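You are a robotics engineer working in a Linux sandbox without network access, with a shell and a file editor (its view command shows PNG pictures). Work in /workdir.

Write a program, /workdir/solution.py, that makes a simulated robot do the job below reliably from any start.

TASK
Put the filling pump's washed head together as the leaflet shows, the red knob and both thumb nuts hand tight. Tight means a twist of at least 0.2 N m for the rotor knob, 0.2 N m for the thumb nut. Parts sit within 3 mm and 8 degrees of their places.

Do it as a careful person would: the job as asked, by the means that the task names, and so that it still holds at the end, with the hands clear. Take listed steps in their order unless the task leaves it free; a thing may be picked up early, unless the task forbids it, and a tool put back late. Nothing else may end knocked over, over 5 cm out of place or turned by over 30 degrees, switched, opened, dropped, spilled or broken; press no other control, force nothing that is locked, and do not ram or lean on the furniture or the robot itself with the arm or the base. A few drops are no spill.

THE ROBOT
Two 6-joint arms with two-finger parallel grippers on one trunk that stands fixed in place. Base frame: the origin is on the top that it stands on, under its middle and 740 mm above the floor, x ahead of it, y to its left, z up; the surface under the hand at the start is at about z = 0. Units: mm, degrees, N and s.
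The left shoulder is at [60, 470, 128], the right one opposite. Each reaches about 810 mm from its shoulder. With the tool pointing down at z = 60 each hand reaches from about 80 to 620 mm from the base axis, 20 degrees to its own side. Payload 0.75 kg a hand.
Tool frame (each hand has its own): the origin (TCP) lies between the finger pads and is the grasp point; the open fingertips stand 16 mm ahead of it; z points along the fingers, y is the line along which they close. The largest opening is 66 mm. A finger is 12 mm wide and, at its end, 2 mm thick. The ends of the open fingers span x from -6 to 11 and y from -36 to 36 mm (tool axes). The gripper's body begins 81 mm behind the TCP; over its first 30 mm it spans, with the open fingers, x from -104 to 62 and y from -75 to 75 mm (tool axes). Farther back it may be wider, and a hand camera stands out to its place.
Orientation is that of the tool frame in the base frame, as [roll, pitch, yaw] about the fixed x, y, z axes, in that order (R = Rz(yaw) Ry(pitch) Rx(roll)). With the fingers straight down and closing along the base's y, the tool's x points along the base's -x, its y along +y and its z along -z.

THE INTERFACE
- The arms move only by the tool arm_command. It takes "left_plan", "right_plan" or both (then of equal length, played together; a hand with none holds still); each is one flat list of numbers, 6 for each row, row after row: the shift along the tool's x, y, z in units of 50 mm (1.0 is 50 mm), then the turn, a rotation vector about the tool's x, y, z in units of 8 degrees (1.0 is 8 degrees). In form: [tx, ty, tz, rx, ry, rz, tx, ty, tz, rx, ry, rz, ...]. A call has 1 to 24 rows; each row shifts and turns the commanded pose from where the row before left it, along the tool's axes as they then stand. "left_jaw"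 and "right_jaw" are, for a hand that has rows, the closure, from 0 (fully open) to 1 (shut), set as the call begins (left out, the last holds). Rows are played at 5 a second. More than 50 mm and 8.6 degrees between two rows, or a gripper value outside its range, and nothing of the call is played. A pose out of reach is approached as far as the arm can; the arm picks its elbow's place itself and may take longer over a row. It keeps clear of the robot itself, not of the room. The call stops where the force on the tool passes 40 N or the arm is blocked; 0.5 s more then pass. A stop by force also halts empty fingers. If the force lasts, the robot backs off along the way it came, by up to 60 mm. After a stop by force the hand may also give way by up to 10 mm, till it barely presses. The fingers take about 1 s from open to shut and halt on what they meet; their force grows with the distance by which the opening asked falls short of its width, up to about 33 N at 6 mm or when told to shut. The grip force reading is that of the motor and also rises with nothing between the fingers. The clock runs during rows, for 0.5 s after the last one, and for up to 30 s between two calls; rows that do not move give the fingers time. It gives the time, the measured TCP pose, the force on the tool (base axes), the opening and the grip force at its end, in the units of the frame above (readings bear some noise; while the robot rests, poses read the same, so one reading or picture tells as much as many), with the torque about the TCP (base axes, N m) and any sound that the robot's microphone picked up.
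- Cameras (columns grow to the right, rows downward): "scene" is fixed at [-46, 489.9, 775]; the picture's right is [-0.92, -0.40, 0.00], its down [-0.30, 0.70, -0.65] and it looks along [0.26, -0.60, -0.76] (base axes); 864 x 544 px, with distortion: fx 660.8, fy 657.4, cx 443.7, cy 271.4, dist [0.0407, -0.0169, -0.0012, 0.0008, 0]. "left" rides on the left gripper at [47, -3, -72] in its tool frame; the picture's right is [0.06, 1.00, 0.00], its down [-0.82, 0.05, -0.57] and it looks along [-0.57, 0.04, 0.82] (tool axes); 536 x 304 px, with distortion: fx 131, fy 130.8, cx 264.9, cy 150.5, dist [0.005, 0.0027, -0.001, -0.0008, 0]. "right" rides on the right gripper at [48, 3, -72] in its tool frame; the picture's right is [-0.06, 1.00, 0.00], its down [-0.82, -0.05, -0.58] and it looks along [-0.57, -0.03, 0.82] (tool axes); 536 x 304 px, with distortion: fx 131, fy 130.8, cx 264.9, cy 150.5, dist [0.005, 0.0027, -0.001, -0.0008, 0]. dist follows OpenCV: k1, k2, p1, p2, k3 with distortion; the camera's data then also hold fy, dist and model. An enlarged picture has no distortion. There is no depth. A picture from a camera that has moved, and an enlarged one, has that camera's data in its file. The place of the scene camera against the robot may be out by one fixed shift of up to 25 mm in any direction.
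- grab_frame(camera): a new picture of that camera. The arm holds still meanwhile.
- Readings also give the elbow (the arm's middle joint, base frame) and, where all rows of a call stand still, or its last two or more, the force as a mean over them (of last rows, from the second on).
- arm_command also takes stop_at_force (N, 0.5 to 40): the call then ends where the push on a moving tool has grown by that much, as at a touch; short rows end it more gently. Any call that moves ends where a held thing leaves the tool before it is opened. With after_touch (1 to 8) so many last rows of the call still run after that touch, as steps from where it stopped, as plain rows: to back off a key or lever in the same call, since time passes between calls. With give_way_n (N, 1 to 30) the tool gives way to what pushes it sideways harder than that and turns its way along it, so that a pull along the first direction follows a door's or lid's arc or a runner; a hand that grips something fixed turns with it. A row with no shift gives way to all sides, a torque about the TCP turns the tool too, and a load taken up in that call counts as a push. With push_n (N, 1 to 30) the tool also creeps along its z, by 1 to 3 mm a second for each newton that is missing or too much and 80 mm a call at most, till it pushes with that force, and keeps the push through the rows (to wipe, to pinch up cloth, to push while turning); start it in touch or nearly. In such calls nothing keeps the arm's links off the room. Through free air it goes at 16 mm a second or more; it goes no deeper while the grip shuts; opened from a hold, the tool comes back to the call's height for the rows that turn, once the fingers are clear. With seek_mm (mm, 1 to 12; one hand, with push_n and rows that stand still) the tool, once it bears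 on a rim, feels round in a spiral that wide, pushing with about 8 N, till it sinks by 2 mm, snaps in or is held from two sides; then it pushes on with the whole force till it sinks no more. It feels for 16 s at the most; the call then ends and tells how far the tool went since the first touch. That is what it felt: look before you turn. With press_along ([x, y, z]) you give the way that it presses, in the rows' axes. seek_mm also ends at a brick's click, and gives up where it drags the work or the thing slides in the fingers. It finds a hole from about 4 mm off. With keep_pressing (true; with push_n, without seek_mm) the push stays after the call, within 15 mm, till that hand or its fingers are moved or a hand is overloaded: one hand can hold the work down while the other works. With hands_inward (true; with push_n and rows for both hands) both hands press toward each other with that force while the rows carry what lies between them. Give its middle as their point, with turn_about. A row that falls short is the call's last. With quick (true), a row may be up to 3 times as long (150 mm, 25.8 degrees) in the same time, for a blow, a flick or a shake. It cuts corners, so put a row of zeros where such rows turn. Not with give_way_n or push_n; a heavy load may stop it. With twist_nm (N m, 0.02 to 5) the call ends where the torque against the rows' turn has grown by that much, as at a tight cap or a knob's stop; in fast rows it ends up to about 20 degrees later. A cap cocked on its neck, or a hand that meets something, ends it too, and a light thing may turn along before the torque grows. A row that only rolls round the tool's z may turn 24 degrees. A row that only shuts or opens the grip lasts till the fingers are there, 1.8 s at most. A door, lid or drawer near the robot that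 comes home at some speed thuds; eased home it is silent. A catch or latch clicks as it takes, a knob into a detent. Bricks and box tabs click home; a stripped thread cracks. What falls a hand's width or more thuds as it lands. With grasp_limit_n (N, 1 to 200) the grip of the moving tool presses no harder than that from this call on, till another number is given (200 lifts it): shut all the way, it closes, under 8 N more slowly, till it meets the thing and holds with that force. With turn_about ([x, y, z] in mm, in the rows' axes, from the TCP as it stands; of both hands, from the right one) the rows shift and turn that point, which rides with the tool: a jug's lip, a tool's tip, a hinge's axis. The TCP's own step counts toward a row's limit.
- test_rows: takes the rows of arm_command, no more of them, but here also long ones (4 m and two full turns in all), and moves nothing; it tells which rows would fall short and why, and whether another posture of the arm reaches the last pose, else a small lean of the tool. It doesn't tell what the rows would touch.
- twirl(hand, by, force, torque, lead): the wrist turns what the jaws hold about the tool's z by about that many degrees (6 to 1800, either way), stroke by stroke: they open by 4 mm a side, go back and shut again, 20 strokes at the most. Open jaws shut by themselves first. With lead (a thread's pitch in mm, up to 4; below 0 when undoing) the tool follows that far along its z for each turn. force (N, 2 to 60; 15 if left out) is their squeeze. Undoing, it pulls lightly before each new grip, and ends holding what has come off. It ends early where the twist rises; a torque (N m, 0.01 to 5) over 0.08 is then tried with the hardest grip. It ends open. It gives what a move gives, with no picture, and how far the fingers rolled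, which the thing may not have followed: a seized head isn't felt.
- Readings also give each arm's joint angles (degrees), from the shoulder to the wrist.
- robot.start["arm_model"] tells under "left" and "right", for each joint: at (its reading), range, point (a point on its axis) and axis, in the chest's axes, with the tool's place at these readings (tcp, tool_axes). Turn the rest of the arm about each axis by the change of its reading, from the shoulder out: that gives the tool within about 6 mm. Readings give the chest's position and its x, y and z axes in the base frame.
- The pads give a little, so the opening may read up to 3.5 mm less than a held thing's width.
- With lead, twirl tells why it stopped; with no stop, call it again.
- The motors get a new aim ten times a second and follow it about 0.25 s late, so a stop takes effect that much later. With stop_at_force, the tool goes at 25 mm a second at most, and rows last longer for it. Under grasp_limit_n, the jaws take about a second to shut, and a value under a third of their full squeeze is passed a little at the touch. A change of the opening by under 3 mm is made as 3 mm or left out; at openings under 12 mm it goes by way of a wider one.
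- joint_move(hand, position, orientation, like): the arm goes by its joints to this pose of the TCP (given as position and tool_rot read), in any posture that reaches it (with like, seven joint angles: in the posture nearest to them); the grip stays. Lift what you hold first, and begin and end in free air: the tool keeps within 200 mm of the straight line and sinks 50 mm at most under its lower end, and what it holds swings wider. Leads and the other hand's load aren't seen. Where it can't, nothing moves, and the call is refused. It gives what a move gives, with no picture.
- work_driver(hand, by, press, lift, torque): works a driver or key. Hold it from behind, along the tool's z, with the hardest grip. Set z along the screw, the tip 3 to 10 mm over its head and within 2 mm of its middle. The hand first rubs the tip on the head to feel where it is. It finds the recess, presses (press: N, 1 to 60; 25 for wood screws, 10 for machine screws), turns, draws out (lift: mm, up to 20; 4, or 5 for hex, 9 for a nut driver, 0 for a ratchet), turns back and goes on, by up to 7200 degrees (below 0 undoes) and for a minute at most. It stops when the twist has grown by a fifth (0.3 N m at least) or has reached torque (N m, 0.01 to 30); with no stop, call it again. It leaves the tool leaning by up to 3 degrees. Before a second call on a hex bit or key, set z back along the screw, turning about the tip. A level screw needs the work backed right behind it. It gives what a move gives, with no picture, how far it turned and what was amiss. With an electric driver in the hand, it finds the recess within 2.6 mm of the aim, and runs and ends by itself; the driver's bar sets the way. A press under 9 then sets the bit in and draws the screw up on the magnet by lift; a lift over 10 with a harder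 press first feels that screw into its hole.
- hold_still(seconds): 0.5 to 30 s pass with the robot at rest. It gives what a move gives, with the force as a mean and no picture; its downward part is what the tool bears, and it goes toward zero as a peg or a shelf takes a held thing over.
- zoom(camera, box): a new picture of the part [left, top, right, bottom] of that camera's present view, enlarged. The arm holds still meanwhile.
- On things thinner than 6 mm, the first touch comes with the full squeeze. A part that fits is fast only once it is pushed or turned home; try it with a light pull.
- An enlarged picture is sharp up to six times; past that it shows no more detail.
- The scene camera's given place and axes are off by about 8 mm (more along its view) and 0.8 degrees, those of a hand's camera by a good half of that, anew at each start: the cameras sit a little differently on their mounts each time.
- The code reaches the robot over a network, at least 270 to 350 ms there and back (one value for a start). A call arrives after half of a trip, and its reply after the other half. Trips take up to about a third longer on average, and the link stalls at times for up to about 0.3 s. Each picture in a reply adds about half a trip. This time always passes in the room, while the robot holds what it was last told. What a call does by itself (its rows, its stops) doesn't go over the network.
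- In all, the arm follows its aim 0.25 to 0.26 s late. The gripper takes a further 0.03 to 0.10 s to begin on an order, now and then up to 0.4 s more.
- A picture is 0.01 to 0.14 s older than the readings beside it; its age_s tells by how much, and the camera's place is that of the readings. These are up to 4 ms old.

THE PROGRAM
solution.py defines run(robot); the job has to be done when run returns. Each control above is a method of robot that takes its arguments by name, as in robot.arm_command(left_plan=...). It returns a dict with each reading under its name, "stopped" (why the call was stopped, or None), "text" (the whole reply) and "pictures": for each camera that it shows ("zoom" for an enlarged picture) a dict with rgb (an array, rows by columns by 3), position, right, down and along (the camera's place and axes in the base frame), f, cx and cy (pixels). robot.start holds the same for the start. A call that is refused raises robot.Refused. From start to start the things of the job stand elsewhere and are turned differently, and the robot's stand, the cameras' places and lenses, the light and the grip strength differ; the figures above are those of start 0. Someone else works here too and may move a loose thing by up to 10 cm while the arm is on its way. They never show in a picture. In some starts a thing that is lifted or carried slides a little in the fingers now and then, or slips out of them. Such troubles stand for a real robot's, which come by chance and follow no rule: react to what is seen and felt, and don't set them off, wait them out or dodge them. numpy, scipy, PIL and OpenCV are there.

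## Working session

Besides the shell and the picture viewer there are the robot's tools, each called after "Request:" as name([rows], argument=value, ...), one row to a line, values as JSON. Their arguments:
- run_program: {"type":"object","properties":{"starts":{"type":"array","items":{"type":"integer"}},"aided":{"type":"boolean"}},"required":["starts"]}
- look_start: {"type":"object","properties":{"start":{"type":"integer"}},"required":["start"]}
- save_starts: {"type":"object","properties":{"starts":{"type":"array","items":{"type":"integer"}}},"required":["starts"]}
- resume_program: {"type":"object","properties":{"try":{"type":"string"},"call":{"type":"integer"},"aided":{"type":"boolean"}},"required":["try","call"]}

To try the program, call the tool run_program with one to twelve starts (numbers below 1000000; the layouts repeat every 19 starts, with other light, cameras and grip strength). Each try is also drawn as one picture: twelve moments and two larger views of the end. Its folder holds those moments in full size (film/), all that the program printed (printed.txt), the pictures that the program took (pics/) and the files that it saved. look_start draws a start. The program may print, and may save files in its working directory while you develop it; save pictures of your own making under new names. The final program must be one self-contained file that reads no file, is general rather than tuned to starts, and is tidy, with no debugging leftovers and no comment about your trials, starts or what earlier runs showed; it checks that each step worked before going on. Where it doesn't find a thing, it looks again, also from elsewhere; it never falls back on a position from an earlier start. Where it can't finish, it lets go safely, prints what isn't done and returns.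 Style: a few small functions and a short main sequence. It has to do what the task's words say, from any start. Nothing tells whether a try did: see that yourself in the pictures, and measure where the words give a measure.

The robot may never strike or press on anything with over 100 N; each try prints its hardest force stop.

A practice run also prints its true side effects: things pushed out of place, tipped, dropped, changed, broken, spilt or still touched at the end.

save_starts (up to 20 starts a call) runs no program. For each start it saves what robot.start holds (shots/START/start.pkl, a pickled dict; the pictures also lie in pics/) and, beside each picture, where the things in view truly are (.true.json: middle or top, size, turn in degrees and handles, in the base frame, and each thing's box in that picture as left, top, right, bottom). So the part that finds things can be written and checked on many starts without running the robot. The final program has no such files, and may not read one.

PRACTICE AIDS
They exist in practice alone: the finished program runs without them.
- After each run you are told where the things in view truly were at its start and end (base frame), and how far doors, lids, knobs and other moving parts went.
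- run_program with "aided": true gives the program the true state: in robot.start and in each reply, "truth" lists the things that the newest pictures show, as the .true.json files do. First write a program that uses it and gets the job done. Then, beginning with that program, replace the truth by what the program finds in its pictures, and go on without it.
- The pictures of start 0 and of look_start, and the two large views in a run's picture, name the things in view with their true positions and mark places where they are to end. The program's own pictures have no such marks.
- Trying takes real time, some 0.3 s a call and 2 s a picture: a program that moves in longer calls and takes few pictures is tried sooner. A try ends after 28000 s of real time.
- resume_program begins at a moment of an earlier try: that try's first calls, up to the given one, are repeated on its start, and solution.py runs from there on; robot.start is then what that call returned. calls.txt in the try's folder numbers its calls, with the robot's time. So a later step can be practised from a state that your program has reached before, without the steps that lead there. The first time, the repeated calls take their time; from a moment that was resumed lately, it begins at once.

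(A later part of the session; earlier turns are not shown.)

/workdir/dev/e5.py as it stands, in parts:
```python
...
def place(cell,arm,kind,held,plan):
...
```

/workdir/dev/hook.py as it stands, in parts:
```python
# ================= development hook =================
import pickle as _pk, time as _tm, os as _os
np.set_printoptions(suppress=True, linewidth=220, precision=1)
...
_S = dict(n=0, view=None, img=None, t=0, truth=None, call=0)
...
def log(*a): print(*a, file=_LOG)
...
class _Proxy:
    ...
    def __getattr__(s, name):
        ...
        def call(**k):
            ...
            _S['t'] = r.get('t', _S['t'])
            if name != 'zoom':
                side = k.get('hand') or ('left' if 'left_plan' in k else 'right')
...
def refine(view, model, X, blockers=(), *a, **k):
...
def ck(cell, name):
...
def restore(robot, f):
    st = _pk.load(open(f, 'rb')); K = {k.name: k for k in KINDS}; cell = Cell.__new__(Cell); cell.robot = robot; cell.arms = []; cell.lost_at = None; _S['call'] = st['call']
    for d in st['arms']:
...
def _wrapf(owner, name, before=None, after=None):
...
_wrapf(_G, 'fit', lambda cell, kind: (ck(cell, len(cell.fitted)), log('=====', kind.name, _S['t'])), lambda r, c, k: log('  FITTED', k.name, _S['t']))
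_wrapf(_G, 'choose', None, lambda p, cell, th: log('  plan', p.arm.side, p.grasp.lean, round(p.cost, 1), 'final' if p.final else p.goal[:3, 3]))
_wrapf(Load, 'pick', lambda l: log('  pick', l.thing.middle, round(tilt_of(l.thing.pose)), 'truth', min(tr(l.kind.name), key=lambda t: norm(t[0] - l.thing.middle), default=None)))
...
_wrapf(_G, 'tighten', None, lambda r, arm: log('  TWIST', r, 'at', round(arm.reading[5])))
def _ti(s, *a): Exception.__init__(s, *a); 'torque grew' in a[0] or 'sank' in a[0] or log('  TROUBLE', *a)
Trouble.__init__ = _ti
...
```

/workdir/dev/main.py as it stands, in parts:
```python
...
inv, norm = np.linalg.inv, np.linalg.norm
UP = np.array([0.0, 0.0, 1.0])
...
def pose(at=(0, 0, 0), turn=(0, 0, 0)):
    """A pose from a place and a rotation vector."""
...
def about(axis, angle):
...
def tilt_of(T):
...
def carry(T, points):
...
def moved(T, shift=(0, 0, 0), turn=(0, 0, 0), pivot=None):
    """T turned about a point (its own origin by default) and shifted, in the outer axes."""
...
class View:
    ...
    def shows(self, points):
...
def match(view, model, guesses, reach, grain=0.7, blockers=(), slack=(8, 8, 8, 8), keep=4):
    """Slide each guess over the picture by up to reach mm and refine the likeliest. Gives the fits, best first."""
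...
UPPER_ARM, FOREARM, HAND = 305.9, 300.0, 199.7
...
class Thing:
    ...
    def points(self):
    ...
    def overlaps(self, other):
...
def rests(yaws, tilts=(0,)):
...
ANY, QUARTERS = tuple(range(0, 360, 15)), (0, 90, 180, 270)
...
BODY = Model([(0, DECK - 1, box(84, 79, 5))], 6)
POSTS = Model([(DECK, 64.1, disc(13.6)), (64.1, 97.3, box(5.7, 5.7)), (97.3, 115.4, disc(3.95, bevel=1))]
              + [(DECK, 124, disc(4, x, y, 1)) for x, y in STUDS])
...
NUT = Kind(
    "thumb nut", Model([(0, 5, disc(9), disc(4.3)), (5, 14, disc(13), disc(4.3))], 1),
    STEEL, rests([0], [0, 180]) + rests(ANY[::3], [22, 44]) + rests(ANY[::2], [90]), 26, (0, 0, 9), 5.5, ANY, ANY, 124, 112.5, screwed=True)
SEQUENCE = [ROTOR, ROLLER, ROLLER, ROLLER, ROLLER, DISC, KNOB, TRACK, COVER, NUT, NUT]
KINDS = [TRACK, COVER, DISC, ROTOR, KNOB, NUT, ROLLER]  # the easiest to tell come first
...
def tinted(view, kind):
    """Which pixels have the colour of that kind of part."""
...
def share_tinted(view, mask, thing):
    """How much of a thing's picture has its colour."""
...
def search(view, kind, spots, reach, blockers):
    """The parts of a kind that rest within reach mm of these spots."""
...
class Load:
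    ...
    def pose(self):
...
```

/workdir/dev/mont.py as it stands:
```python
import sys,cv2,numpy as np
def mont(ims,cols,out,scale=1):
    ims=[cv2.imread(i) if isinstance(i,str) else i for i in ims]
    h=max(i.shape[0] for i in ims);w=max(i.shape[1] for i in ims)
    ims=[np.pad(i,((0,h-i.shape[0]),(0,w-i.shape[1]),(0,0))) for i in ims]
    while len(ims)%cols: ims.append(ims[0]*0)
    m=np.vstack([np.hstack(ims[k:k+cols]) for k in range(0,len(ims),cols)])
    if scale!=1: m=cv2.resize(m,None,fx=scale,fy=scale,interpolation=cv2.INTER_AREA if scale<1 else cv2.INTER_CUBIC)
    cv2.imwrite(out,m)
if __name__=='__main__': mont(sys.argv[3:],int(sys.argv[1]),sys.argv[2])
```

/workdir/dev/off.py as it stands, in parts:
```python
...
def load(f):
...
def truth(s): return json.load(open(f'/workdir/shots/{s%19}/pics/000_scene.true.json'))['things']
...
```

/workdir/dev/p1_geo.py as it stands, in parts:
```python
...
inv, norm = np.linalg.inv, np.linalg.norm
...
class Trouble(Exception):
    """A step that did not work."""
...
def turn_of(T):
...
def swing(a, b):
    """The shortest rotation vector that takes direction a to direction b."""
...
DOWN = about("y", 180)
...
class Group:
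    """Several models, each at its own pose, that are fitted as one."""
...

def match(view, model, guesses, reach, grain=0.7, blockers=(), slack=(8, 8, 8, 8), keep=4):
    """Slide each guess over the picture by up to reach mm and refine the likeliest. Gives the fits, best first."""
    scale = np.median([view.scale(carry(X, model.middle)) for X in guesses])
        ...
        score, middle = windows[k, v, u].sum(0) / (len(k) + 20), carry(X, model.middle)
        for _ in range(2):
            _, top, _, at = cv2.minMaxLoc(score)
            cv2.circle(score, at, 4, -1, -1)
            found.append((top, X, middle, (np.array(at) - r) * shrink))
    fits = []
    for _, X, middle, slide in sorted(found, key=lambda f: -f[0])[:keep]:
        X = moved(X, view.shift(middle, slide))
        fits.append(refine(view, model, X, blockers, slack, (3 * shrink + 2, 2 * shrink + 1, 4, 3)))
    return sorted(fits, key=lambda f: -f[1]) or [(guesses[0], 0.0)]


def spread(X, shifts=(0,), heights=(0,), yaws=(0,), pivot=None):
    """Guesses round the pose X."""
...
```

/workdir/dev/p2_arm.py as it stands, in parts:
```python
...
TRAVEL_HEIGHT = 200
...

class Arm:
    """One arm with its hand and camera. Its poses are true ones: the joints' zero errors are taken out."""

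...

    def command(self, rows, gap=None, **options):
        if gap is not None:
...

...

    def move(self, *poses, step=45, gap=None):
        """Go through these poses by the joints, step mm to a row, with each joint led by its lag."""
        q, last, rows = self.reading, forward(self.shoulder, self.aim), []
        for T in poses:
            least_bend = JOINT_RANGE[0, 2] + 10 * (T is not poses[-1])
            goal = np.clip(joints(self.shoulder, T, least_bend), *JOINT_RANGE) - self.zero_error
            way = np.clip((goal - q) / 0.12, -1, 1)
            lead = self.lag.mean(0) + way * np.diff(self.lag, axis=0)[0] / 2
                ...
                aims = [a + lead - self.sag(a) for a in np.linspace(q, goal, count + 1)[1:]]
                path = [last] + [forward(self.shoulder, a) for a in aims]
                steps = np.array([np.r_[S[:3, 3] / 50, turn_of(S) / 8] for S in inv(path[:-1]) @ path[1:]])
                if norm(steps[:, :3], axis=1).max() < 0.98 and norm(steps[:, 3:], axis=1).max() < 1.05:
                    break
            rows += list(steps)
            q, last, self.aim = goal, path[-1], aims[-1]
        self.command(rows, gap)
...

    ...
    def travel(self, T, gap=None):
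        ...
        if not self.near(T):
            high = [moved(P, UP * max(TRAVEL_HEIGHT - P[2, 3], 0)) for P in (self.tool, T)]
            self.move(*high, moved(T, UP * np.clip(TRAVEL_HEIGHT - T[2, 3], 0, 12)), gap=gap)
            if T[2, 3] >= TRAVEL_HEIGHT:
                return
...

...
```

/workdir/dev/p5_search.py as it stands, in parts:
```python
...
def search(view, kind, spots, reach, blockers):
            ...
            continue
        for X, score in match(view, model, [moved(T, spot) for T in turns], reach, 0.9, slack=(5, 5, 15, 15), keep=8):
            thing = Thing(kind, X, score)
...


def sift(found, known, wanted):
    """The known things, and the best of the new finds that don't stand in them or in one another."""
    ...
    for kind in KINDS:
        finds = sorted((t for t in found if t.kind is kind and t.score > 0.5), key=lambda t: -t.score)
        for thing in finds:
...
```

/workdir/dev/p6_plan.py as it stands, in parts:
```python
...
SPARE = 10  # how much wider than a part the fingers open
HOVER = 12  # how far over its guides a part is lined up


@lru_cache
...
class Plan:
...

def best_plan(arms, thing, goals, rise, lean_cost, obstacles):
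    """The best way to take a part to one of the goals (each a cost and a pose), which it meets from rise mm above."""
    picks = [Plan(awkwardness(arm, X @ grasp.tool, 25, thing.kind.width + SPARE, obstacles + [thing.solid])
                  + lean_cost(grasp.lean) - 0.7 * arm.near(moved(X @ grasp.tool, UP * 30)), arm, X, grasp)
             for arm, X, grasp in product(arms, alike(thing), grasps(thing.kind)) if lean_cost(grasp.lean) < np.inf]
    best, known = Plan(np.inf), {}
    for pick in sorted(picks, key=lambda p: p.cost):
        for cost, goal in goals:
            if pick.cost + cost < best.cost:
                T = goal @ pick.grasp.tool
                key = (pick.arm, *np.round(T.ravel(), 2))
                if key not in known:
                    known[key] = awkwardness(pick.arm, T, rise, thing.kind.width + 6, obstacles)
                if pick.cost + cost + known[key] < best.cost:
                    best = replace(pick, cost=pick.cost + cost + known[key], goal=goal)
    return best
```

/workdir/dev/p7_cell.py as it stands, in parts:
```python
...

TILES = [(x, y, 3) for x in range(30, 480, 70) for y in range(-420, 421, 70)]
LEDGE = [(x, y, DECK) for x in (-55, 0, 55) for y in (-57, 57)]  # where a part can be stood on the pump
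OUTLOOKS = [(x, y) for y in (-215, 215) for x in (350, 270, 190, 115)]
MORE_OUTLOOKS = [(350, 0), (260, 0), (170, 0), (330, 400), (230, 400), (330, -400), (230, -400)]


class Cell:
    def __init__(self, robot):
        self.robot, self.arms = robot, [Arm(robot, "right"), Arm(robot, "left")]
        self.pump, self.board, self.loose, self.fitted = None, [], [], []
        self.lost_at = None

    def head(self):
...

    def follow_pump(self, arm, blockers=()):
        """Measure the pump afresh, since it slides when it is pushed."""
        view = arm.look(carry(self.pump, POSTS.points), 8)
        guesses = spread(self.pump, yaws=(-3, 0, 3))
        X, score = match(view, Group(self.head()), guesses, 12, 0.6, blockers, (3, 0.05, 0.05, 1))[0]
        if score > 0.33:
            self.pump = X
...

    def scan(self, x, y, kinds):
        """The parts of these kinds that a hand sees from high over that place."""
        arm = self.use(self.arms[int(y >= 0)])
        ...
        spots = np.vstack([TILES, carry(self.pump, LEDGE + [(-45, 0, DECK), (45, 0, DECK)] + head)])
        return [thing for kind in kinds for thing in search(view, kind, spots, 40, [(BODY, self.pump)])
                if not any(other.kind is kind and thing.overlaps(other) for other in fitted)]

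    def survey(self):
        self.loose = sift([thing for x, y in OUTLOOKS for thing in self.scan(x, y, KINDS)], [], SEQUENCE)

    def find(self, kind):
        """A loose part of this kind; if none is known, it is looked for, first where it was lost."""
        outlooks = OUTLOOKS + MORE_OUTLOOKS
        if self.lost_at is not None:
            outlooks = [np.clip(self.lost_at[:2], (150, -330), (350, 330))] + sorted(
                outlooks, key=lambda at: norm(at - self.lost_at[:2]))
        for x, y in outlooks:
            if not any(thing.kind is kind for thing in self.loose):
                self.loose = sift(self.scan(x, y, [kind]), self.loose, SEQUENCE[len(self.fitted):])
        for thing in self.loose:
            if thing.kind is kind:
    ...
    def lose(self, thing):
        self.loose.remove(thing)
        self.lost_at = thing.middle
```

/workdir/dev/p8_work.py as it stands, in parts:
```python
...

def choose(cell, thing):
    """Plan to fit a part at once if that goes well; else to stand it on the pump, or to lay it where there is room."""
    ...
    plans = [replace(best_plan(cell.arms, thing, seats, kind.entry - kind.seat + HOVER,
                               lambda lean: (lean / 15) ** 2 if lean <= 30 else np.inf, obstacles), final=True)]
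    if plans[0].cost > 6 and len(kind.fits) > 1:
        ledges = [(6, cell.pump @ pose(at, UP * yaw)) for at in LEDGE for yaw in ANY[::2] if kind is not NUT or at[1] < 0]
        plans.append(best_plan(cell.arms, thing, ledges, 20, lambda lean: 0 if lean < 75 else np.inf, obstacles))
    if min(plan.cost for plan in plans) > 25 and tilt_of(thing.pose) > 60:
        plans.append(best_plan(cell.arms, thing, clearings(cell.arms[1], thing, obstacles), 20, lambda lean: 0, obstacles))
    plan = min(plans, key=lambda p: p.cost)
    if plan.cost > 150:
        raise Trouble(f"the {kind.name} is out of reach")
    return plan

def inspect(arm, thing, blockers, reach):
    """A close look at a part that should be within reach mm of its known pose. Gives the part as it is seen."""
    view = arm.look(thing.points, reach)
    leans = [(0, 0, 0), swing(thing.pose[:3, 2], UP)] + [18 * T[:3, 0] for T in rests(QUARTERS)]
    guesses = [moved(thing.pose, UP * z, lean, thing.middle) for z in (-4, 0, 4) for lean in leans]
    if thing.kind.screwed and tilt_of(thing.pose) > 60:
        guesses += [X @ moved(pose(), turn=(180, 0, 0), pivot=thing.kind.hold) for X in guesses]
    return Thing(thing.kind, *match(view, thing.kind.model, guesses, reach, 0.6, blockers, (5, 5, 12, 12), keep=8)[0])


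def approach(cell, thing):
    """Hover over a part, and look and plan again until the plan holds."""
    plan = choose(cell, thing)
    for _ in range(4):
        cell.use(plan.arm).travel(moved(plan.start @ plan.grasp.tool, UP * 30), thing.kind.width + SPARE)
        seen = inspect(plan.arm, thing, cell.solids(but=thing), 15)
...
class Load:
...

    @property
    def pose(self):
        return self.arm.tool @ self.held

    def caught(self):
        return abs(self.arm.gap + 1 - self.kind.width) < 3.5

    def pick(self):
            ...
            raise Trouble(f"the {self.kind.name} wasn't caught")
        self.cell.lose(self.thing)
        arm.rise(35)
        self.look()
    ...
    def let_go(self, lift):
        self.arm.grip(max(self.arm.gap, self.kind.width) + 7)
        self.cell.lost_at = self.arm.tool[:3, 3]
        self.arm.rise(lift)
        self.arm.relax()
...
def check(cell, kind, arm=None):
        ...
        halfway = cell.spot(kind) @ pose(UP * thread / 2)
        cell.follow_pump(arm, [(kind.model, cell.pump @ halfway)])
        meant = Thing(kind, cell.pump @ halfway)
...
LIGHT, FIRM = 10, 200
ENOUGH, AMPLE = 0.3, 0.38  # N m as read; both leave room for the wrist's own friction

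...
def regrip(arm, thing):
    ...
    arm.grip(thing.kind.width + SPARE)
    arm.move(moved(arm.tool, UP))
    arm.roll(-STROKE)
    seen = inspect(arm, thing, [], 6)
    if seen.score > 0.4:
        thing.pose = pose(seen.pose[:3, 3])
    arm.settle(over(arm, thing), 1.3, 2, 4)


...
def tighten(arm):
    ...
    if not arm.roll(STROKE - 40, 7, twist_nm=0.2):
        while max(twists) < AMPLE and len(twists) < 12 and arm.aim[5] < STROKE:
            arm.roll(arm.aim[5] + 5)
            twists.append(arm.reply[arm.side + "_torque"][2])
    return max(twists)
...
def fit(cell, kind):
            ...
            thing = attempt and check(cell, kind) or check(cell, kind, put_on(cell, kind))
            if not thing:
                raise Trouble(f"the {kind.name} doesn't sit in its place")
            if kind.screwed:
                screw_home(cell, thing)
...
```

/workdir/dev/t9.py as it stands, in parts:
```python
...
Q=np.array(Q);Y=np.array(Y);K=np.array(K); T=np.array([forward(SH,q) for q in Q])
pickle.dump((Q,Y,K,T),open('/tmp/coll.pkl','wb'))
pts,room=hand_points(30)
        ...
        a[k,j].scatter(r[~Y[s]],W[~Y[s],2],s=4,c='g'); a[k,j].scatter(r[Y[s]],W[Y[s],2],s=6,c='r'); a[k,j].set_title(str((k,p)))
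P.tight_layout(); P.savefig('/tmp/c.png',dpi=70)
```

```bash
cd /workdir/dev; cat > t9b.py <<'E'
from off import *
Q,Y,K,T=pickle.load(open('/tmp/coll.pkl','rb'))
def sc(x,y,c,lim,name):
    im=np.full((400,400,3),255,np.uint8); (x0,x1),(y0,y1)=lim
    for g in range(-500,600,50):
        u=int((g-x0)/(x1-x0)*400); v=int(400-(g-y0)/(y1-y0)*400); cv2.line(im,(u,0),(u,400),(225,225,225)); cv2.line(im,(0,v),(400,v),(225,225,225)); cv2.putText(im,str(g),(u,396),0,.3,(0,0,0)); cv2.putText(im,str(g),(0,v),0,.3,(0,0,0))
    for bad in (0,1):
        for a,b in zip(x[c==bad],y[c==bad]): cv2.circle(im,(int((a-x0)/(x1-x0)*400),int(400-(b-y0)/(y1-y0)*400)),2,(0,0,255) if bad else (0,170,0),-1)
    cv2.putText(im,name,(30,12),0,.4,(0,0,0)); return im
rows=[]
s=K==0; rows.append([sc(*np.array([carry(X,p) for X in T[s]])[:,:2].T,Y[s],((-200,300),(-200,300)),str(p)) for p in [(0,0,0),(0,0,-100),(0,0,-200)]])
s=K==1; r=[]
for p in [(0,0,-100),(0,0,-200),(55,0,-75)]:
    W=np.array([carry(X,p) for X in T[s]]); r.append(sc(norm(W[:,:2]-[60,470],axis=1),W[:,2],Y[s],((0,350),(50,400)),str(p)))
rows.append(r); cv2.imwrite('/tmp/c.png',np.vstack([np.hstack(r) for r in rows]))
E
python3 t9b.py
```

```text
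(no output)
```

View /tmp/c.png

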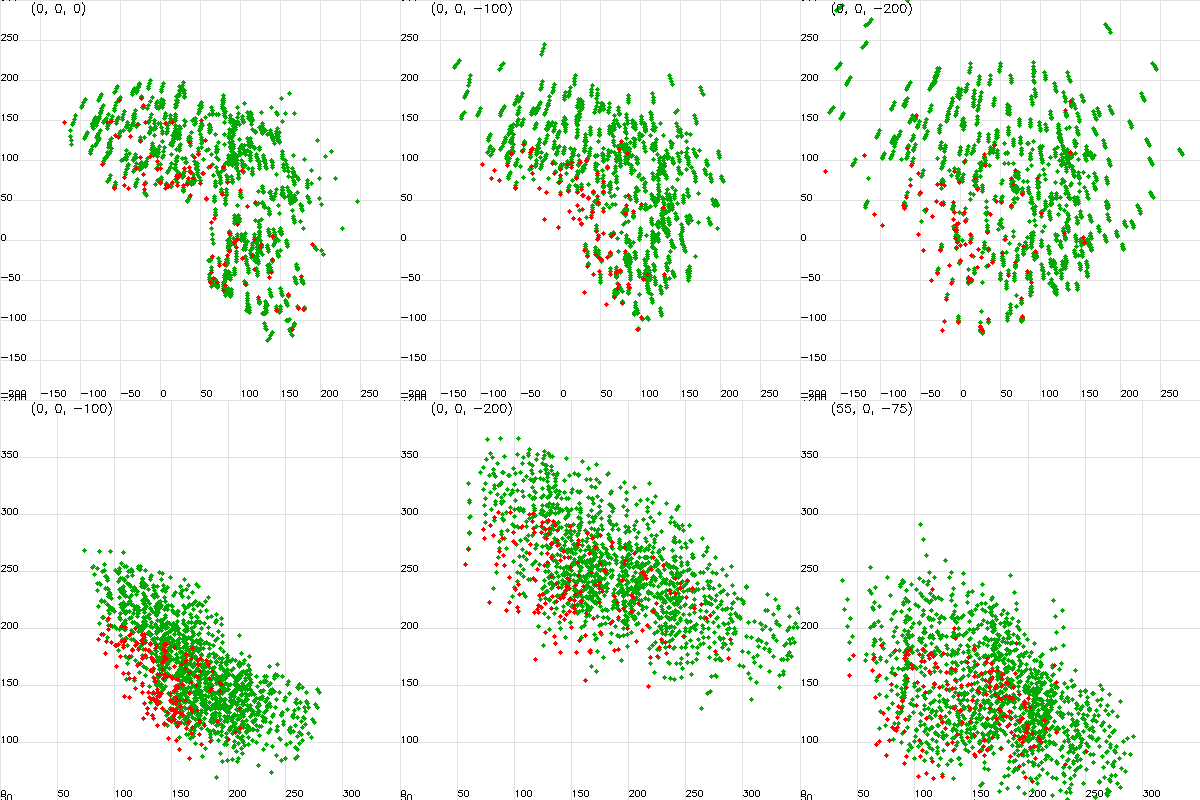

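View /workdir/runs/022_start9/film.png

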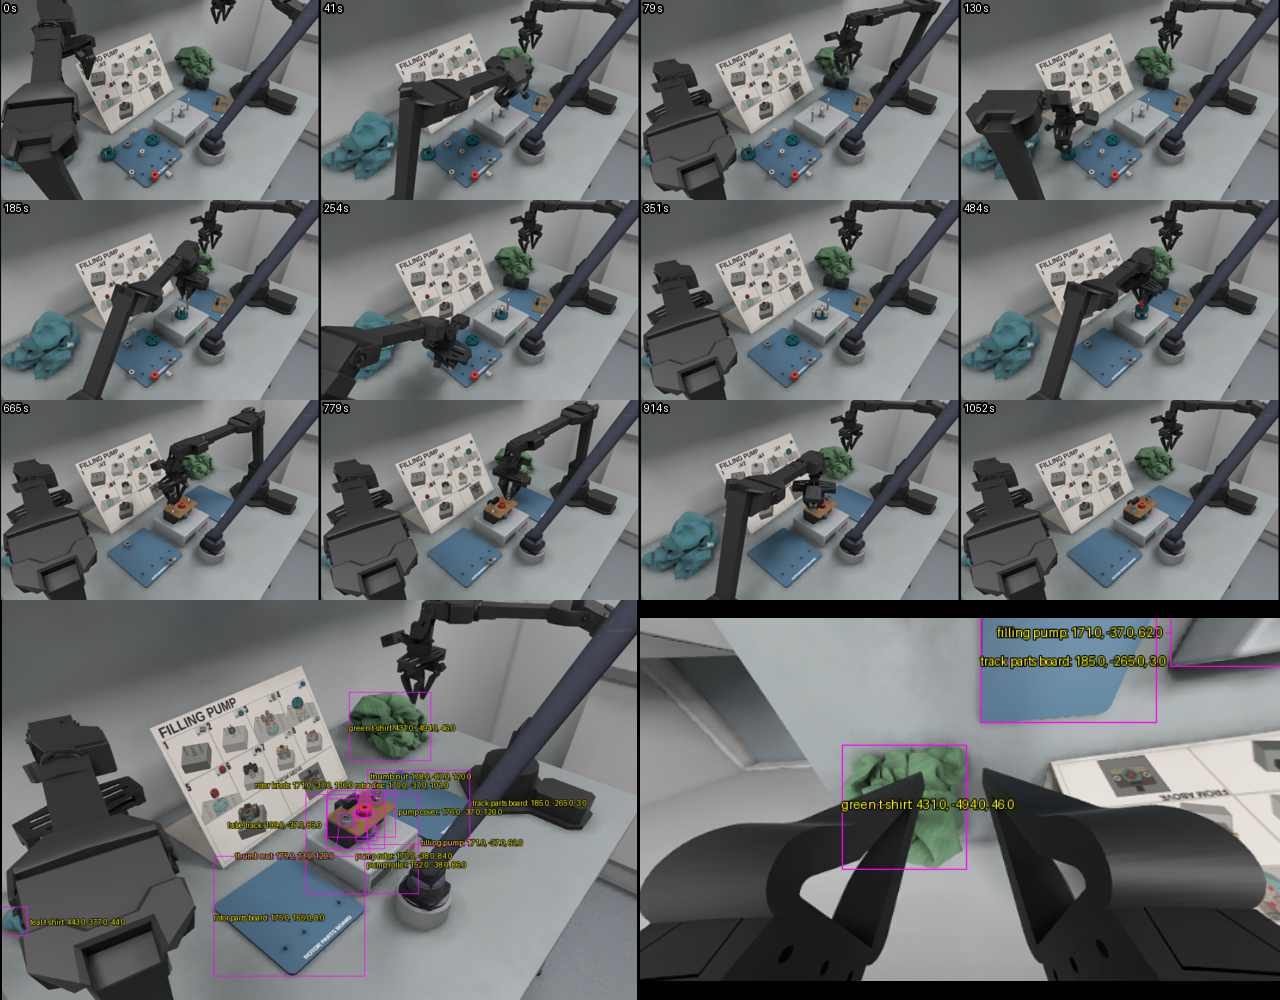

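```bash
cd /workdir/dev; cat > t9c.py <<'E'
from off import *
from scipy.optimize import minimize
Q,Y,K,T=pickle.load(open('/tmp/coll.pkl','rb')); SH=np.array([60,470,128])
E=np.array([carry(pose(SH,UP*q[0])@about('y',q[1]),UP*UPPER_ARM) for q in Q]); W=T[:,:3,3]-HAND*T[:,:3,2]
def spheres(x):
    # sphere centres in the tool frame and radii
    return [((0,x[0],x[1]),x[2]),((0,-x[0],x[1]),x[2]),((x[3],0,x[4]),x[5]),((x[6],0,x[7]),x[8]),((0,0,-140),x[9]),((0,0,-200),x[10]),((0,0,-40),x[11])]
def gap(x,s,k):
    ds=[]
    for c,r in spheres(x):
        P=T[s][:,:3,:3]@np.array(c)+T[s][:,:3,3]
        if k==0: ds.append(norm(P[:,:2]-x[12:14],axis=1)-20-r)
        else:
            a,b=norm(P[:,:2]-[60,470],axis=1)-x[14],P[:,2]-x[15]
            ds.append(np.hypot(np.maximum(a,0),np.maximum(b,0))+np.minimum(np.maximum(a,b),0)-r)
            u=(E[s]-SH)/UPPER_ARM; t=np.clip(((P-SH)*u).sum(1),0,300); ds.append(norm(P-SH-t[:,None]*u,axis=1)-r-x[16])
    if k==0:
        for f in (.15,.3,.5): P=W[s]+f*(E[s]-W[s]); ds.append(norm(P[:,:2]-x[12:14],axis=1)-20-x[17])
    return np.array(ds)
x0=np.array([55,-100,25, 50,-80,20, -85,-110,25, 35,30,20, 0,0, 70,130,30,30.])
def loss(x):
    L=0
    for k in (0,1):
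        s=K==k; d=gap(x,s,k).min(0); L+=np.logaddexp(0,np.where(Y[s],d,-d)/2.).sum()
    return L+((x-x0)**2).sum()/400
r=minimize(loss,x0,method='Powell',options=dict(maxiter=8)); r=minimize(loss,r.x,method='L-BFGS-B'); x=r.x; print(r.fun,x)
for k in (0,1):
    s=K==k; D=gap(x,s,k); d=D.min(0); print(k,'bad',np.percentile(d[Y[s]],[0,10,50,75,90,95,100]),'good',np.percentile(d[~Y[s]],[0,1,5,10,25]),np.bincount(D.argmin(0)[Y[s]]))
E
python3 t9c.py
```

```text
1181.0999612495145 [  47.3  -88.3   33.6   41.3  -99.6   29.5  -54.6 -118.6   52.2   34.9   18.5   52.2  -43.6   -5.2   92.5   90.4   36.9   23.7]
0 bad [-59.3 -33.    1.9  18.1  36.4  48.8  57.7] good [-24.8 -14.4   2.3   8.7  31.5] [ 4 18  3 42  0 13  6  7  5]
1 bad [-27.4 -13.3  -3.7   2.4   8.1  11.   20. ] good [-16.4  -6.4   1.1   5.6  15.5] [ 11   3  14   1   7   0  12   3   0   0   0   0 145]
```

```bash
cd /workdir/dev; grep -E 'BOARD|found' ../runs/021_start23/log.txt | head -13; cat > t10.py <<'E'
from off import *
run='/workdir/runs/021_start23'; st=pickle.load(open(run+'/ck_0.pkl','rb')); pump=st['pump']
for n in range(17,21):
    v=load(f'{run}/v{n:03}.pkl'); kind=NUT; model=kind.model; mask=tinted(v,kind)
    turns=[moved(T,-np.r_[carry(T,model.middle)[:2],carry(T,model.points)[:,2].min()]) for T in kind.rests]
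    for spot in [(100,140,3),(100,210,3)]:
        spot=np.array(spot)
        if not v.shows(spot)[0]: print(n,spot,'not shown'); continue
        for X,sc in match(v,model,[moved(T,spot) for T in turns],40,0.9,slack=(5,5,15,15),keep=8)[:5]:
            t=Thing(kind,X,sc); print(n,spot,t.middle,round(tilt_of(X)),round(sc,2),'bottom',round(t.bottom,1),'tint',round(share_tinted(v,mask,t),2))
print([(t['centre'],t['tilt']) for t in truth(23) if t['name']=='thumb nut'])
E
python3 t10.py
```

```text
    v12 BOARD 0.53 at [219.7 166.1   8.2] tilt 0.1 yaw 0.6
  found track [ 301.1 -277.8   29.7] 0.82 0
  found cover [ 155.4 -261.7   17.6] 0.82 0
  found disc [275.2 119.2   9.2] 0.74 1
  found rotor [124.7 263.1  21.8] 0.73 12
  found knob [212.3 226.6  14.2] 0.79 2
  found thumb nut [107.8 106.7   9.4] 0.74 27
  found thumb nut [441.5 196.9  16.2] 0.62 89
  found roller [161.3  97.8  13.7] 0.77 0
  found roller [342.8 211.3   9.6] 0.77 90
  found roller [211.8 115.4  13.4] 0.71 2
  found roller [199.8  52.8   8. ] 0.68 91
17 [100 140   3] not shown
17 [100 210   3] not shown
18 [100 140   3] not shown
18 [100 210   3] not shown
19 [100 140   3] [107.8 106.7   9.4] 27 0.74 bottom -1.0 tint 0.93
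19 [100 140   3] [107.8 106.9   9.8] 27 0.71 bottom -0.5 tint 0.93
19 [100 140   3] [108.8 108.6  14.4] 17 0.51 bottom 5.0 tint 0.91
19 [100 140   3] [108.8 108.6  14.4] 17 0.51 bottom 5.1 tint 0.9
19 [100 140   3] [106.4 158.2  12.4] 21 0.48 bottom 2.6 tint 0.93
19 [100 210   3] [133.2 221.4  15.9] 95 0.37 bottom 2.4 tint 1.0
19 [100 210   3] [104.1 248.1  13. ] 86 0.34 bottom -0.1 tint 0.37
19 [100 210   3] [128.4 226.   15.4] 79 0.33 bottom 2.3 tint 0.85
19 [100 210   3] [101.  244.   16.9] 88 0.28 bottom 3.8 tint 0.71
19 [100 210   3] [128.1 238.6  15.9] 41 0.28 bottom 4.8 tint 0.13
20 [100 140   3] [108.8 106.7   7.3] 33 0.68 bottom -3.5 tint 0.93
20 [100 140   3] [108.6 107.4   8.2] 33 0.67 bottom -2.6 tint 0.93
20 [100 140   3] [108.5 107.1   7.2] 31 0.67 bottom -3.4 tint 0.93
20 [100 140   3] [105.4 104.2   6.5] 19 0.54 bottom -3.0 tint 0.93
20 [100 140   3] [104.7 105.    9.5] 22 0.53 bottom -0.4 tint 0.93
20 [100 210   3] [115.5 200.3  16.3] 80 0.56 bottom 3.1 tint 1.0
20 [100 210   3] [114.5 209.9  17.2] 84 0.47 bottom 4.1 tint 1.0
20 [100 210   3] [120.6 197.2  18. ] 90 0.39 bottom 4.9 tint 0.94
20 [100 210   3] [121.4 200.4  15.8] 87 0.39 bottom 2.8 tint 0.92
20 [100 210   3] [111.1 244.   15.7] 94 0.37 bottom 2.2 tint 0.19
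[([112.0, 159.0, 10.0], 30), ([112.0, 107.0, 10.0], 27)]
```

```bash
cd /workdir/dev; cat > slips.py <<'E'
import sys,glob,re,numpy as np
for d in sorted(sum((glob.glob(f'/workdir/runs/{r}_start*') for r in sys.argv[1:]),[])):
    out=[];last=None;kind=''
    for l in open(d+'/log.txt'):
        if l.startswith('====='): kind=l.split()[-2]
        if l.startswith('  pick'): last=None
        if l.startswith('    held'):
            v=np.array([float(x) for x in re.findall(r'-?\d+\.?\d*',l)])
            if last is not None and (np.abs(v-last)[:3].max()>1.5 or np.abs(v-last)[3:6].max()>6): out.append(f'{kind}:{np.abs(v-last)[:3].max():.1f}mm/{np.abs(v-last)[3:6].max():.0f}d')
            last=v
        if 'TROUBLE' in l and re.search('left the tool|in the hand|caught|slipped',l): out.append(kind+':'+l.strip()[8:40])
    print(d[-11:],*out[:9])
E
python3 slips.py 020 021 022; python3 -c "
from off import *
for n in (19,30):
    v=load('/workdir/runs/021_start23/v%03d.pkl'%n); print(v.rgb.shape,v.f)"; grep -l -i 'slip' ../runs/02*/printed.txt | head; ls ../runs/021_start23 | grep -v '^v'
```

```text
/020_start0 roller:the roller isn't seen in the han roller:2.2mm/3d roller:2.3mm/1d knob:1.9mm/4d
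020_start13 roller:2.3mm/2d roller:2.3mm/2d
020_start18 roller:1.7mm/2d roller:2.2mm/5d roller:1.7mm/3d disc:4.1mm/1d
/020_start2 roller:2.7mm/2d roller:2.1mm/2d track:the track wasn't caught nut:2.0mm/0d
/020_start3 roller:1.8mm/2d knob:8.7mm/2d track:1.7mm/1d track:1.4mm/8d
/020_start8 roller:2.9mm/2d knob:3.5mm/2d knob:stopped in row 2 (left hand): th
021_start19 track:0.9mm/8d track:0.8mm/7d
021_start20 roller:1.6mm/2d
021_start23
021_start24
021_start25
021_start26 track:1.4mm/7d track:1.6mm/7d nut:stopped in row 3 (right hand): t nut:stopped in row 3 (right hand): t nut:stopped in row 3 (right hand): t nut:stopped in row 3 (left hand): th nut:stopped in row 3 (left hand): th nut:stopped in row 3 (left hand): th nut:stopped in row 3 (left hand): th
021_start27
021_start28 rotor:4.0mm/3d
021_start29 nut:2.0mm/0d
021_start30 nut:2.2mm/1d
021_start36
021_start37
/022_start1 roller:1.7mm/1d
/022_start9
(306, 536, 3) 274.1
(306, 536, 3) 739.2
calls.txt
ck_0.pkl
ck_1.pkl
ck_10.pkl
ck_2.pkl
ck_3.pkl
ck_4.pkl
ck_5.pkl
ck_6.pkl
ck_7.pkl
ck_8.pkl
ck_9.pkl
film
film.png
log.txt
pics
printed.txt
solution.py
```

```bash
cd /workdir/dev; cat > twists.py <<'E'
import sys,glob,re,numpy as np
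for d in sorted(sum((glob.glob(f'/workdir/runs/{r}_start*') for r in sys.argv[1:]),[])):
    out=[];seq=None;free=[]
    for l in open(d+'/log.txt'):
        m=re.search(r'\| \[(.*?)\] F .* M \[(.*?)\] g (\S+) (\S+)',l)
        if m:
            p=np.array(eval(m.group(1))); M=eval(m.group(2))
            if 'twist_nm=0.1' in l and 'STOP' not in l: free.append(M[2])
            if 'twist_nm=0.2' in l: seq=[];p0=p;g=m.group(4)
            elif seq is not None and 'joint' not in l: seq.append(int(round(M[2]*100))); p1=p
        if 'TWIST' in l:
            if seq: out.append(','.join(map(str,seq))+f'({np.linalg.norm((p1-p0)[:2]):.0f})')
            seq=None
    if out: print(d[-7:],g,'free',np.round(np.percentile(free,[0,100]),2),*out[:7])
E
python3 twists.py 021 022
```

```text
start19 26.3 free [-0.02  0.1 ] 33,43(1) 38(0) 32,44(0) 33,32,45(2)
start23 33.1 free [-0.01  0.07] 45(0) 51(0) 40(0) 49(0)
start25 33.0 free [0.  0.1] 39(0) 41(0) 39(0) 45(0) 40(0) 32,38(1)
start26 20.8 free [-0.06  0.07] 35,38(1) 14,41(2) 40(0) 34,31,31,18,42(3) 36,31,27,30,18,27,23,26,42(6)
start27 33.3 free [-0.02  0.07] 47(0) 19,9,34,37,48(0) 33,40(0) 41(0) 39(0) 43(0)
start29 32.6 free [0.   0.08] 40(0) 54(0) 37,44(0) 50(0) 44(0) 53(0)
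start30 24.8 free [-0.03  0.09] 32,32,19,40(3) 38(0) 39(0) 37,34,36,18,49(4) 33,33,31,-2,46(3) 30,31,45(2)
start36 29.7 free [-0.02  0.1 ] 36,42(1) 43(0) 33,45(0) 44(0) 36,44(0) 40(0)
start37 28.3 free [-0.02  0.08] 38(0) 35,37,46(3) 35,38(1) 41(0) 36,44(0) 39(0)
_start9 33.1 free [-0.01  0.06] 35,47(0) 49(0) 49(0) 47(0) 31,20,18,0,-2,25,42(1) 43(0)
```

```bash
cd /workdir/dev; mkdir -p bak21 && cp p[0-9]_*.py hook.py bak21/; cat sub.py; cat > /tmp/ed.py <<'E'
import sys; sys.path.insert(0,'/workdir/dev')
from sub import sub
sub('p1_geo.py',
('''def match(view, model, guesses, reach, grain=0.7, blockers=(), slack=(8, 8, 8, 8), keep=4):
    """Slide each guess over the picture by up to reach mm and refine the likeliest. Gives the fits, best first."""''',
'''def match(view, model, guesses, reach, grain=0.7, blockers=(), slack=(8, 8, 8, 8), keep=4, places=1):
    """Slide each guess over the picture by up to reach mm and refine the likeliest, which are to be spread over
    so many places. Gives the fits, best first."""'''),
('''        for _ in range(2):
            _, top, _, at = cv2.minMaxLoc(score)
            cv2.circle(score, at, 4, -1, -1)
''','''        for _ in range(places + 1):
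            _, top, _, at = cv2.minMaxLoc(score)
            cv2.circle(score, at, 4 * places, -1, -1)
'''),
('''    fits = []
    for _, X, middle, slide in sorted(found, key=lambda f: -f[0])[:keep]:
        X = moved(X, view.shift(middle, slide))
        fits.append(refine(view, model, X, blockers, slack, (3 * shrink + 2, 2 * shrink + 1, 4, 3)))
''','''    fits, tried = [], []
    for _, X, middle, slide in sorted(found, key=lambda f: -f[0]):
        shift = view.shift(middle, slide)
        if len(tried) < keep and sum(norm(middle + shift - place) < 15 for place in tried) < keep / places:
            tried.append(middle + shift)
            fits.append(refine(view, model, moved(X, shift), blockers, slack, (3 * shrink + 2, 2 * shrink + 1, 4, 3)))
'''))
sub('p2_arm.py',
('''    def move(self, *poses, step=45, gap=None):''','''    def rows(self, aims):
        """The rows that lead from the present command through these joint angles."""
        path = [forward(self.shoulder, q) for q in aims]
        return np.array([np.r_[S[:3, 3] / 50, turn_of(S) / 8] for S in inv(path[:-1]) @ path[1:]])

    def goal(self, T, on_the_way=False):
        """The joints' readings at a pose."""
        return np.clip(joints(self.shoulder, T, JOINT_RANGE[0, 2] + 10 * on_the_way), *JOINT_RANGE) - self.zero_error

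    def passes(self, *poses):
        """Whether the arm could go through these poses without meeting the robot's body."""
        way = np.array([self.aim] + [self.goal(T, T is not poses[-1]) for T in poses])
        s = np.r_[0, np.cumsum(norm(np.diff(way, axis=0) * [3, 3, 3, 1, 1, 1], axis=1) + 1)]
        at = np.union1d(s, np.linspace(0, s[-1], 25 - len(poses)))
        rows = self.rows(np.transpose([np.interp(at, s, angles) for angles in way.T]))
        return "body" not in self.robot.test_rows(**{self.side + "_plan": rows.ravel().tolist()})["text"]

    def route(self, *poses):
        """A way up and across from which the arm can go down through these poses, or None."""
        ends = [lifted(self.tool), lifted(poses[0])]
        detour = [moved(T, (230, 230 * self.sign, TRAVEL_HEIGHT + HAND) - carry(T, -HAND * UP)) for T in ends]
        return next((way for way in (ends, [ends[0], *detour, ends[1]]) if self.passes(*way, *poses)), None)

    def reaches(self, T):
        """Whether the robot's body leaves room for the hand at and round a pose."""
        wrist = carry(T, -HAND * UP)
        if min(norm((wrist - stand)[:2]) for stand in (self.shoulder, UP)) > 230:
            return True
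        return bool(self.route(T, *spread(T, (-7, 7), (-6,))))

    def move(self, *poses, step=45, gap=None):'''),
('''        q, last, rows = self.reading, forward(self.shoulder, self.aim), []
        for T in poses:
            least_bend = JOINT_RANGE[0, 2] + 10 * (T is not poses[-1])
            goal = np.clip(joints(self.shoulder, T, least_bend), *JOINT_RANGE) - self.zero_error
''','''        q, rows = self.reading, []
        for T in poses:
            goal = self.goal(T, T is not poses[-1])
'''),
('''                path = [last] + [forward(self.shoulder, a) for a in aims]
                steps = np.array([np.r_[S[:3, 3] / 50, turn_of(S) / 8] for S in inv(path[:-1]) @ path[1:]])
''','''                steps = self.rows([self.aim, *aims])
'''),
('''            q, last, self.aim = goal, path[-1], aims[-1]''','''            q, self.aim = goal, aims[-1]'''),
('''        """The rows that lead from the present command through these joint angles."""''','''        """The rows that lead from the first of these joint angles through the others."""'''),
('''            high = [moved(P, UP * max(TRAVEL_HEIGHT - P[2, 3], 0)) for P in (self.tool, T)]
            self.move(*high, moved(T, UP * np.clip(TRAVEL_HEIGHT - T[2, 3], 0, 12)), gap=gap)
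''','''            way = self.route(T) or [lifted(self.tool), lifted(T)]
            self.move(*way, moved(T, UP * np.clip(TRAVEL_HEIGHT - T[2, 3], 0, 12)), gap=gap)
'''),
('''class Arm:''','''def lifted(T):
    return moved(T, UP * max(TRAVEL_HEIGHT - T[2, 3], 0))


class Arm:'''),
('''    def command(self, rows''','''    @property
    def twist(self):
        """The torque with which the wrist turns what it holds clockwise."""
        return -self.reply[self.side + "_torque"] @ forward(self.shoulder, self.reading)[:3, 2]

    def command(self, rows'''.replace('-self.reply[self.side + "_torque"] @ forward(self.shoulder, self.reading)[:3, 2]','-forward(self.shoulder, self.reading)[:3, 2] @ self.reply[self.side + "_torque"]')))
sub('p5_search.py',
('''reach, 0.9, slack=(5, 5, 15, 15), keep=8):''','''reach, 0.9, (), (5, 5, 15, 15), 12, 3):'''),
('''def sift(found, known, wanted):''','''def inspect(arm, thing, blockers, reach):
    """A close look at a part that should be within reach mm of its known pose. Gives the part as it is seen."""
    view = arm.look(thing.points, reach)
    leans = [(0, 0, 0), swing(thing.pose[:3, 2], UP)] + [18 * T[:3, 0] for T in rests(QUARTERS)]
    guesses = [moved(thing.pose, UP * z, lean, thing.middle) for z in (-4, 0, 4) for lean in leans]
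    if thing.kind.screwed and tilt_of(thing.pose) > 60:
        guesses += [X @ moved(pose(), turn=(180, 0, 0), pivot=thing.kind.hold) for X in guesses]
    return Thing(thing.kind, *match(view, thing.kind.model, guesses, reach, 0.6, blockers, (5, 5, 12, 12), keep=8)[0])


def sift(found, known, wanted, least):'''),
('t.score > 0.5)','t.score > least)'))
sub('p6_plan.py',
('''def best_plan(arms, thing, goals, rise, lean_cost, obstacles):
    """The best way to take a part to one of the goals (each a cost and a pose), which it meets from rise mm above."""''',
'''def best_plan(arms, thing, goals, rise, lean_cost, obstacles, loyalty):
    """The best way to take a part to one of the goals (each a cost and a pose), which it meets from rise mm above.

    A grasp that the hand is poised for costs less by the loyalty."""'''),
('- 0.7 * arm.near','- loyalty * arm.near'),
('''    best, known = Plan(np.inf), {}
    for pick in sorted(picks, key=lambda p: p.cost):
        for cost, goal in goals:
            if pick.cost + cost < best.cost:
                T = goal @ pick.grasp.tool
                key = (pick.arm, *np.round(T.ravel(), 2))
                if key not in known:
                    known[key] = awkwardness(pick.arm, T, rise, thing.kind.width + 6, obstacles)
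                if pick.cost + cost + known[key] < best.cost:
                    best = replace(pick, cost=pick.cost + cost + known[key], goal=goal)
    return best
''','''    best, known = Plan(WORST), {}
    for pick in sorted(picks, key=lambda p: p.cost):
        plans = []
        for cost, goal in goals:
            if pick.cost + cost < best.cost:
                T = goal @ pick.grasp.tool
                key = (pick.arm, *np.round(T.ravel(), 2))
                if key not in known:
                    known[key] = awkwardness(pick.arm, T, rise, thing.kind.width + 6, obstacles)
                plans.append(replace(pick, cost=pick.cost + cost + known[key], goal=goal))
        plans = sorted((plan for plan in plans if plan.cost < best.cost), key=lambda p: p.cost)[:3]
        if plans and pick.arm.reaches(pick.start @ pick.grasp.tool):
            best = next((plan for plan in plans if plan.arm.reaches(plan.goal @ plan.grasp.tool)), best)
    return best
'''),
('''HOVER = 12  # how far over its guides a part is lined up
''','''HOVER = 12  # how far over its guides a part is lined up
WORST = 150  # the cost from which a plan isn't tried
'''))
sub('p7_cell.py',
('range(30, 480, 70)','range(-110, 480, 70)'),
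('''MORE_OUTLOOKS = [(350, 0), (260, 0), (170, 0), (330, 400), (230, 400), (330, -400), (230, -400)]''',
 '''MORE_OUTLOOKS = [(350, 0), (260, 0), (170, 0)] + [(x, side * y) for side in (1, -1) for x, y in
                                                  ((35, 215), (-45, 215), (330, 400), (230, 400))]'''),
('''        self.lost_at = None
''','''        self.last_seen = {}  # for each kind, where one was last lost sight of
'''),
('''    def follow_pump(self, arm, blockers=()):
        """Measure the pump afresh, since it slides when it is pushed."""
        view = arm.look(carry(self.pump, POSTS.points), 8)
        guesses = spread(self.pump, yaws=(-3, 0, 3))
        X, score = match(view, Group(self.head()), guesses, 12, 0.6, blockers, (3, 0.05, 0.05, 1))[0]
''','''    def follow_pump(self, arm, blockers=(), reach=12):
        """Measure the pump afresh, since it slides when it is pushed."""
        view = arm.look(carry(self.pump, POSTS.points), reach * 2 / 3)
        guesses = spread(self.pump, yaws=np.arange(-reach / 4, reach / 4 + 1, 3))
        X, score = match(view, Group(self.head()), guesses, reach, 0.6, blockers, (3, 0.05, 0.05, 1), reach // 3)[0]
'''),
('''    def scan(self, x, y, kinds):
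        """The parts of these kinds that a hand sees from high over that place."""''',
'''    def scan(self, x, y, kinds, found):
        """Add to found the parts of these kinds that a hand sees from high over that place, each seen twice."""'''),
('''        return [thing for kind in kinds for thing in search(view, kind, spots, 40, [(BODY, self.pump)])
                if not any(other.kind is kind and thing.overlaps(other) for other in fitted)]

    def survey(self):
        self.loose = sift([thing for x, y in OUTLOOKS for thing in self.scan(x, y, KINDS)], [], SEQUENCE)
''','''        for kind in kinds:
            sure = [thing for thing in fitted + self.loose + found if thing.kind is kind and thing.score > SURE]
            for thing in sift(search(view, kind, spots, 40, [(BODY, self.pump)]), sure, SEQUENCE + KINDS, 0.45):
                if not any(thing.overlaps(other) for other in self.loose + sure):
                    found.append(inspect(arm, thing, [(BODY, self.pump)], 8))

    def survey(self):
        found = []
        for x, y in OUTLOOKS:
            self.scan(x, y, KINDS, found)
        self.loose = sift(found, [], SEQUENCE, LIKELY)
'''),
('''        outlooks = OUTLOOKS + MORE_OUTLOOKS
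        if self.lost_at is not None:
            outlooks = [np.clip(self.lost_at[:2], (150, -330), (350, 330))] + sorted(
                outlooks, key=lambda at: norm(at - self.lost_at[:2]))
        for x, y in outlooks:
            if not any(thing.kind is kind for thing in self.loose):
                self.loose = sift(self.scan(x, y, [kind]), self.loose, SEQUENCE[len(self.fitted):])
''','''        found, wanted, lost = [], SEQUENCE[len(self.fitted):], self.last_seen.get(kind, (200, 200))
        for x, y in sorted(OUTLOOKS + MORE_OUTLOOKS, key=lambda at: np.hypot(at[0] - 30 - lost[0], (at[1] - lost[1]) / 1.5)):
            if not any(thing.kind is kind for thing in self.loose):
                self.scan(x, y, [kind], found)
                self.loose = sift(found, self.loose, wanted, SURE)
        self.loose = sift(found, self.loose, wanted, LIKELY)
'''),
('''        self.lost_at = thing.middle''','''        self.last_seen[thing.kind] = thing.middle'''),
('''

class Cell:''','''LIKELY, SURE = 0.5, 0.65  # shares of a part's edges that a close picture has to show


class Cell:'''))
s=open('p8_work.py').read(); a=s.index('def inspect('); b=s.index('def approach('); open('p8_work.py','w').write(s[:a]+s[b:])
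sub('p8_work.py',
('def choose(cell, thing):','def choose(cell, thing, loyalty=0):'),
('else np.inf, obstacles), final=True)]','else np.inf, obstacles, loyalty), final=True)]'),
('lambda lean: 0 if lean < 75 else np.inf, obstacles))','lambda lean: 0 if lean < 75 else np.inf, obstacles, loyalty))'),
('20, lambda lean: 0, obstacles))','20, lambda lean: 0, obstacles, loyalty))'),
('''    if plan.cost > 150:
''','''    if not plan.arm:
        cell.lose(thing)
'''),
('''    for _ in range(4):
        cell.use''','''    for loyalty in (1, 4, 12, 30):
        cell.use'''),
('''        plan = choose(cell, thing)
        if plan.arm.near''','''        plan = choose(cell, thing, loyalty)
        if plan.arm.near'''),
('''        self.cell.lose(self.thing)
''','''        self.cell.loose.remove(self.thing)
'''),
('''        self.cell.lost_at = self.arm.tool[:3, 3]
        self.arm.rise(lift)''','''        self.arm.rise(lift)'''),
('''            self.cell.lost_at = self.arm.tool[:3, 3]
''','''            self.cell.last_seen[self.kind] = self.arm.tool[:3, 3]
'''),
('''        cell.follow_pump(arm, [(kind.model, cell.pump @ halfway)])''','''        cell.follow_pump(arm, [(kind.model, cell.pump @ halfway)], 36 if roll else 12)'''),
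('''            if not thing:
''','''            if not thing:
                cell.last_seen[kind] = cell.pump[:3, 3]
'''),
('ENOUGH, AMPLE = 0.3, 0.38','ENOUGH, AMPLE = 0.27, 0.3'),
('''    arm.move(moved(arm.tool, UP))
    arm.roll(-STROKE)
    seen = inspect(arm, thing, [], 6)
    if seen.score > 0.4:
        thing.pose = pose(seen.pose[:3, 3])
    arm.settle(over(arm, thing), 1.3, 2, 4)
''','''    arm.move(moved(arm.tool, UP * max(thing.points[:, 2].max() + 18 - arm.tool[2, 3], 0)))
    arm.roll(-STROKE)
    seen = inspect(arm, thing, [], 10)
    if seen.score < 0.35:
        raise Trouble(f"the {thing.kind.name} isn't seen on its thread")
    thing.pose = pose(seen.pose[:3, 3])
    arm.move(moved(over(arm, thing), UP * 8), step=5)
    arm.settle(over(arm, thing), 1.3, 2, 4)
'''),
('''len(twists) < 12''','''len(twists) < 7'''),
('''arm.reply[arm.side + "_torque"][2])''','''arm.twist)'''))
sub('hook.py',
("cell.lost_at = None","cell.last_seen = {}"),
("""            if name != 'zoom':""","""            if name == 'test_rows':
                if 'every row' not in r['text']: log(f"  #{_S['call']} test", re.sub(r'row [\\d, ]+ ', '', r['text'])[:110])
            elif name != 'zoom':"""),
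("import pickle as _pk,","import re, pickle as _pk,"),
("lambda p, cell, th: log('  plan'","lambda p, cell, th, *a: log('  plan'"),
("def _ti(s, *a)","_wrapf(Arm, 'roll', None, lambda r, arm, *a, **k: log('    tw', round(arm.twist, 2), r))\n_wrapf(_G, 'inspect', None, lambda r, arm, th, bl, reach: th.score < 1 and log('    INSP', th.kind.name, th.middle, round(th.score, 2), round(tilt_of(th.pose)), '->', r.middle, round(r.score, 2), round(tilt_of(r.pose))))\ndef _ti(s, *a)"))
E
python3 /tmp/ed.py && cat > e11.py <<'E'
def experiment(robot):
    cell = Cell(robot); cell.find_pump(); cell.find_board(); cell.survey(); ck(cell, 0)
    L, R = cell.arms[1], cell.arms[0]
    T = pose((300, 0, 200)) @ DOWN
    cell.use(R).travel(T)
    rows = L.rows(np.linspace(L.aim, L.goal(T), 20))
    log(robot._r.test_rows(left_plan=rows.ravel().tolist())['text'])
    R.park()
    for kind in KINDS:
        for th in [t for t in cell.loose if t.kind is kind and kind is not NUT]:
            t0 = _tm.process_time(); c0 = _S['call']
            with suppress(Trouble): choose(cell, th)
            log('   ^', kind.name, th.middle, 'cpu', round(_tm.process_time() - t0, 1), 'calls', _S['call'] - c0)
E
./build.sh e11.py
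```

```text
def sub(f,*pairs):
    f='/workdir/dev/'+f; s=open(f).read()
    for a,b in pairs:
        assert a in s,(f,a); s=s.replace(a,b)
    open(f,'w').write(s)
```

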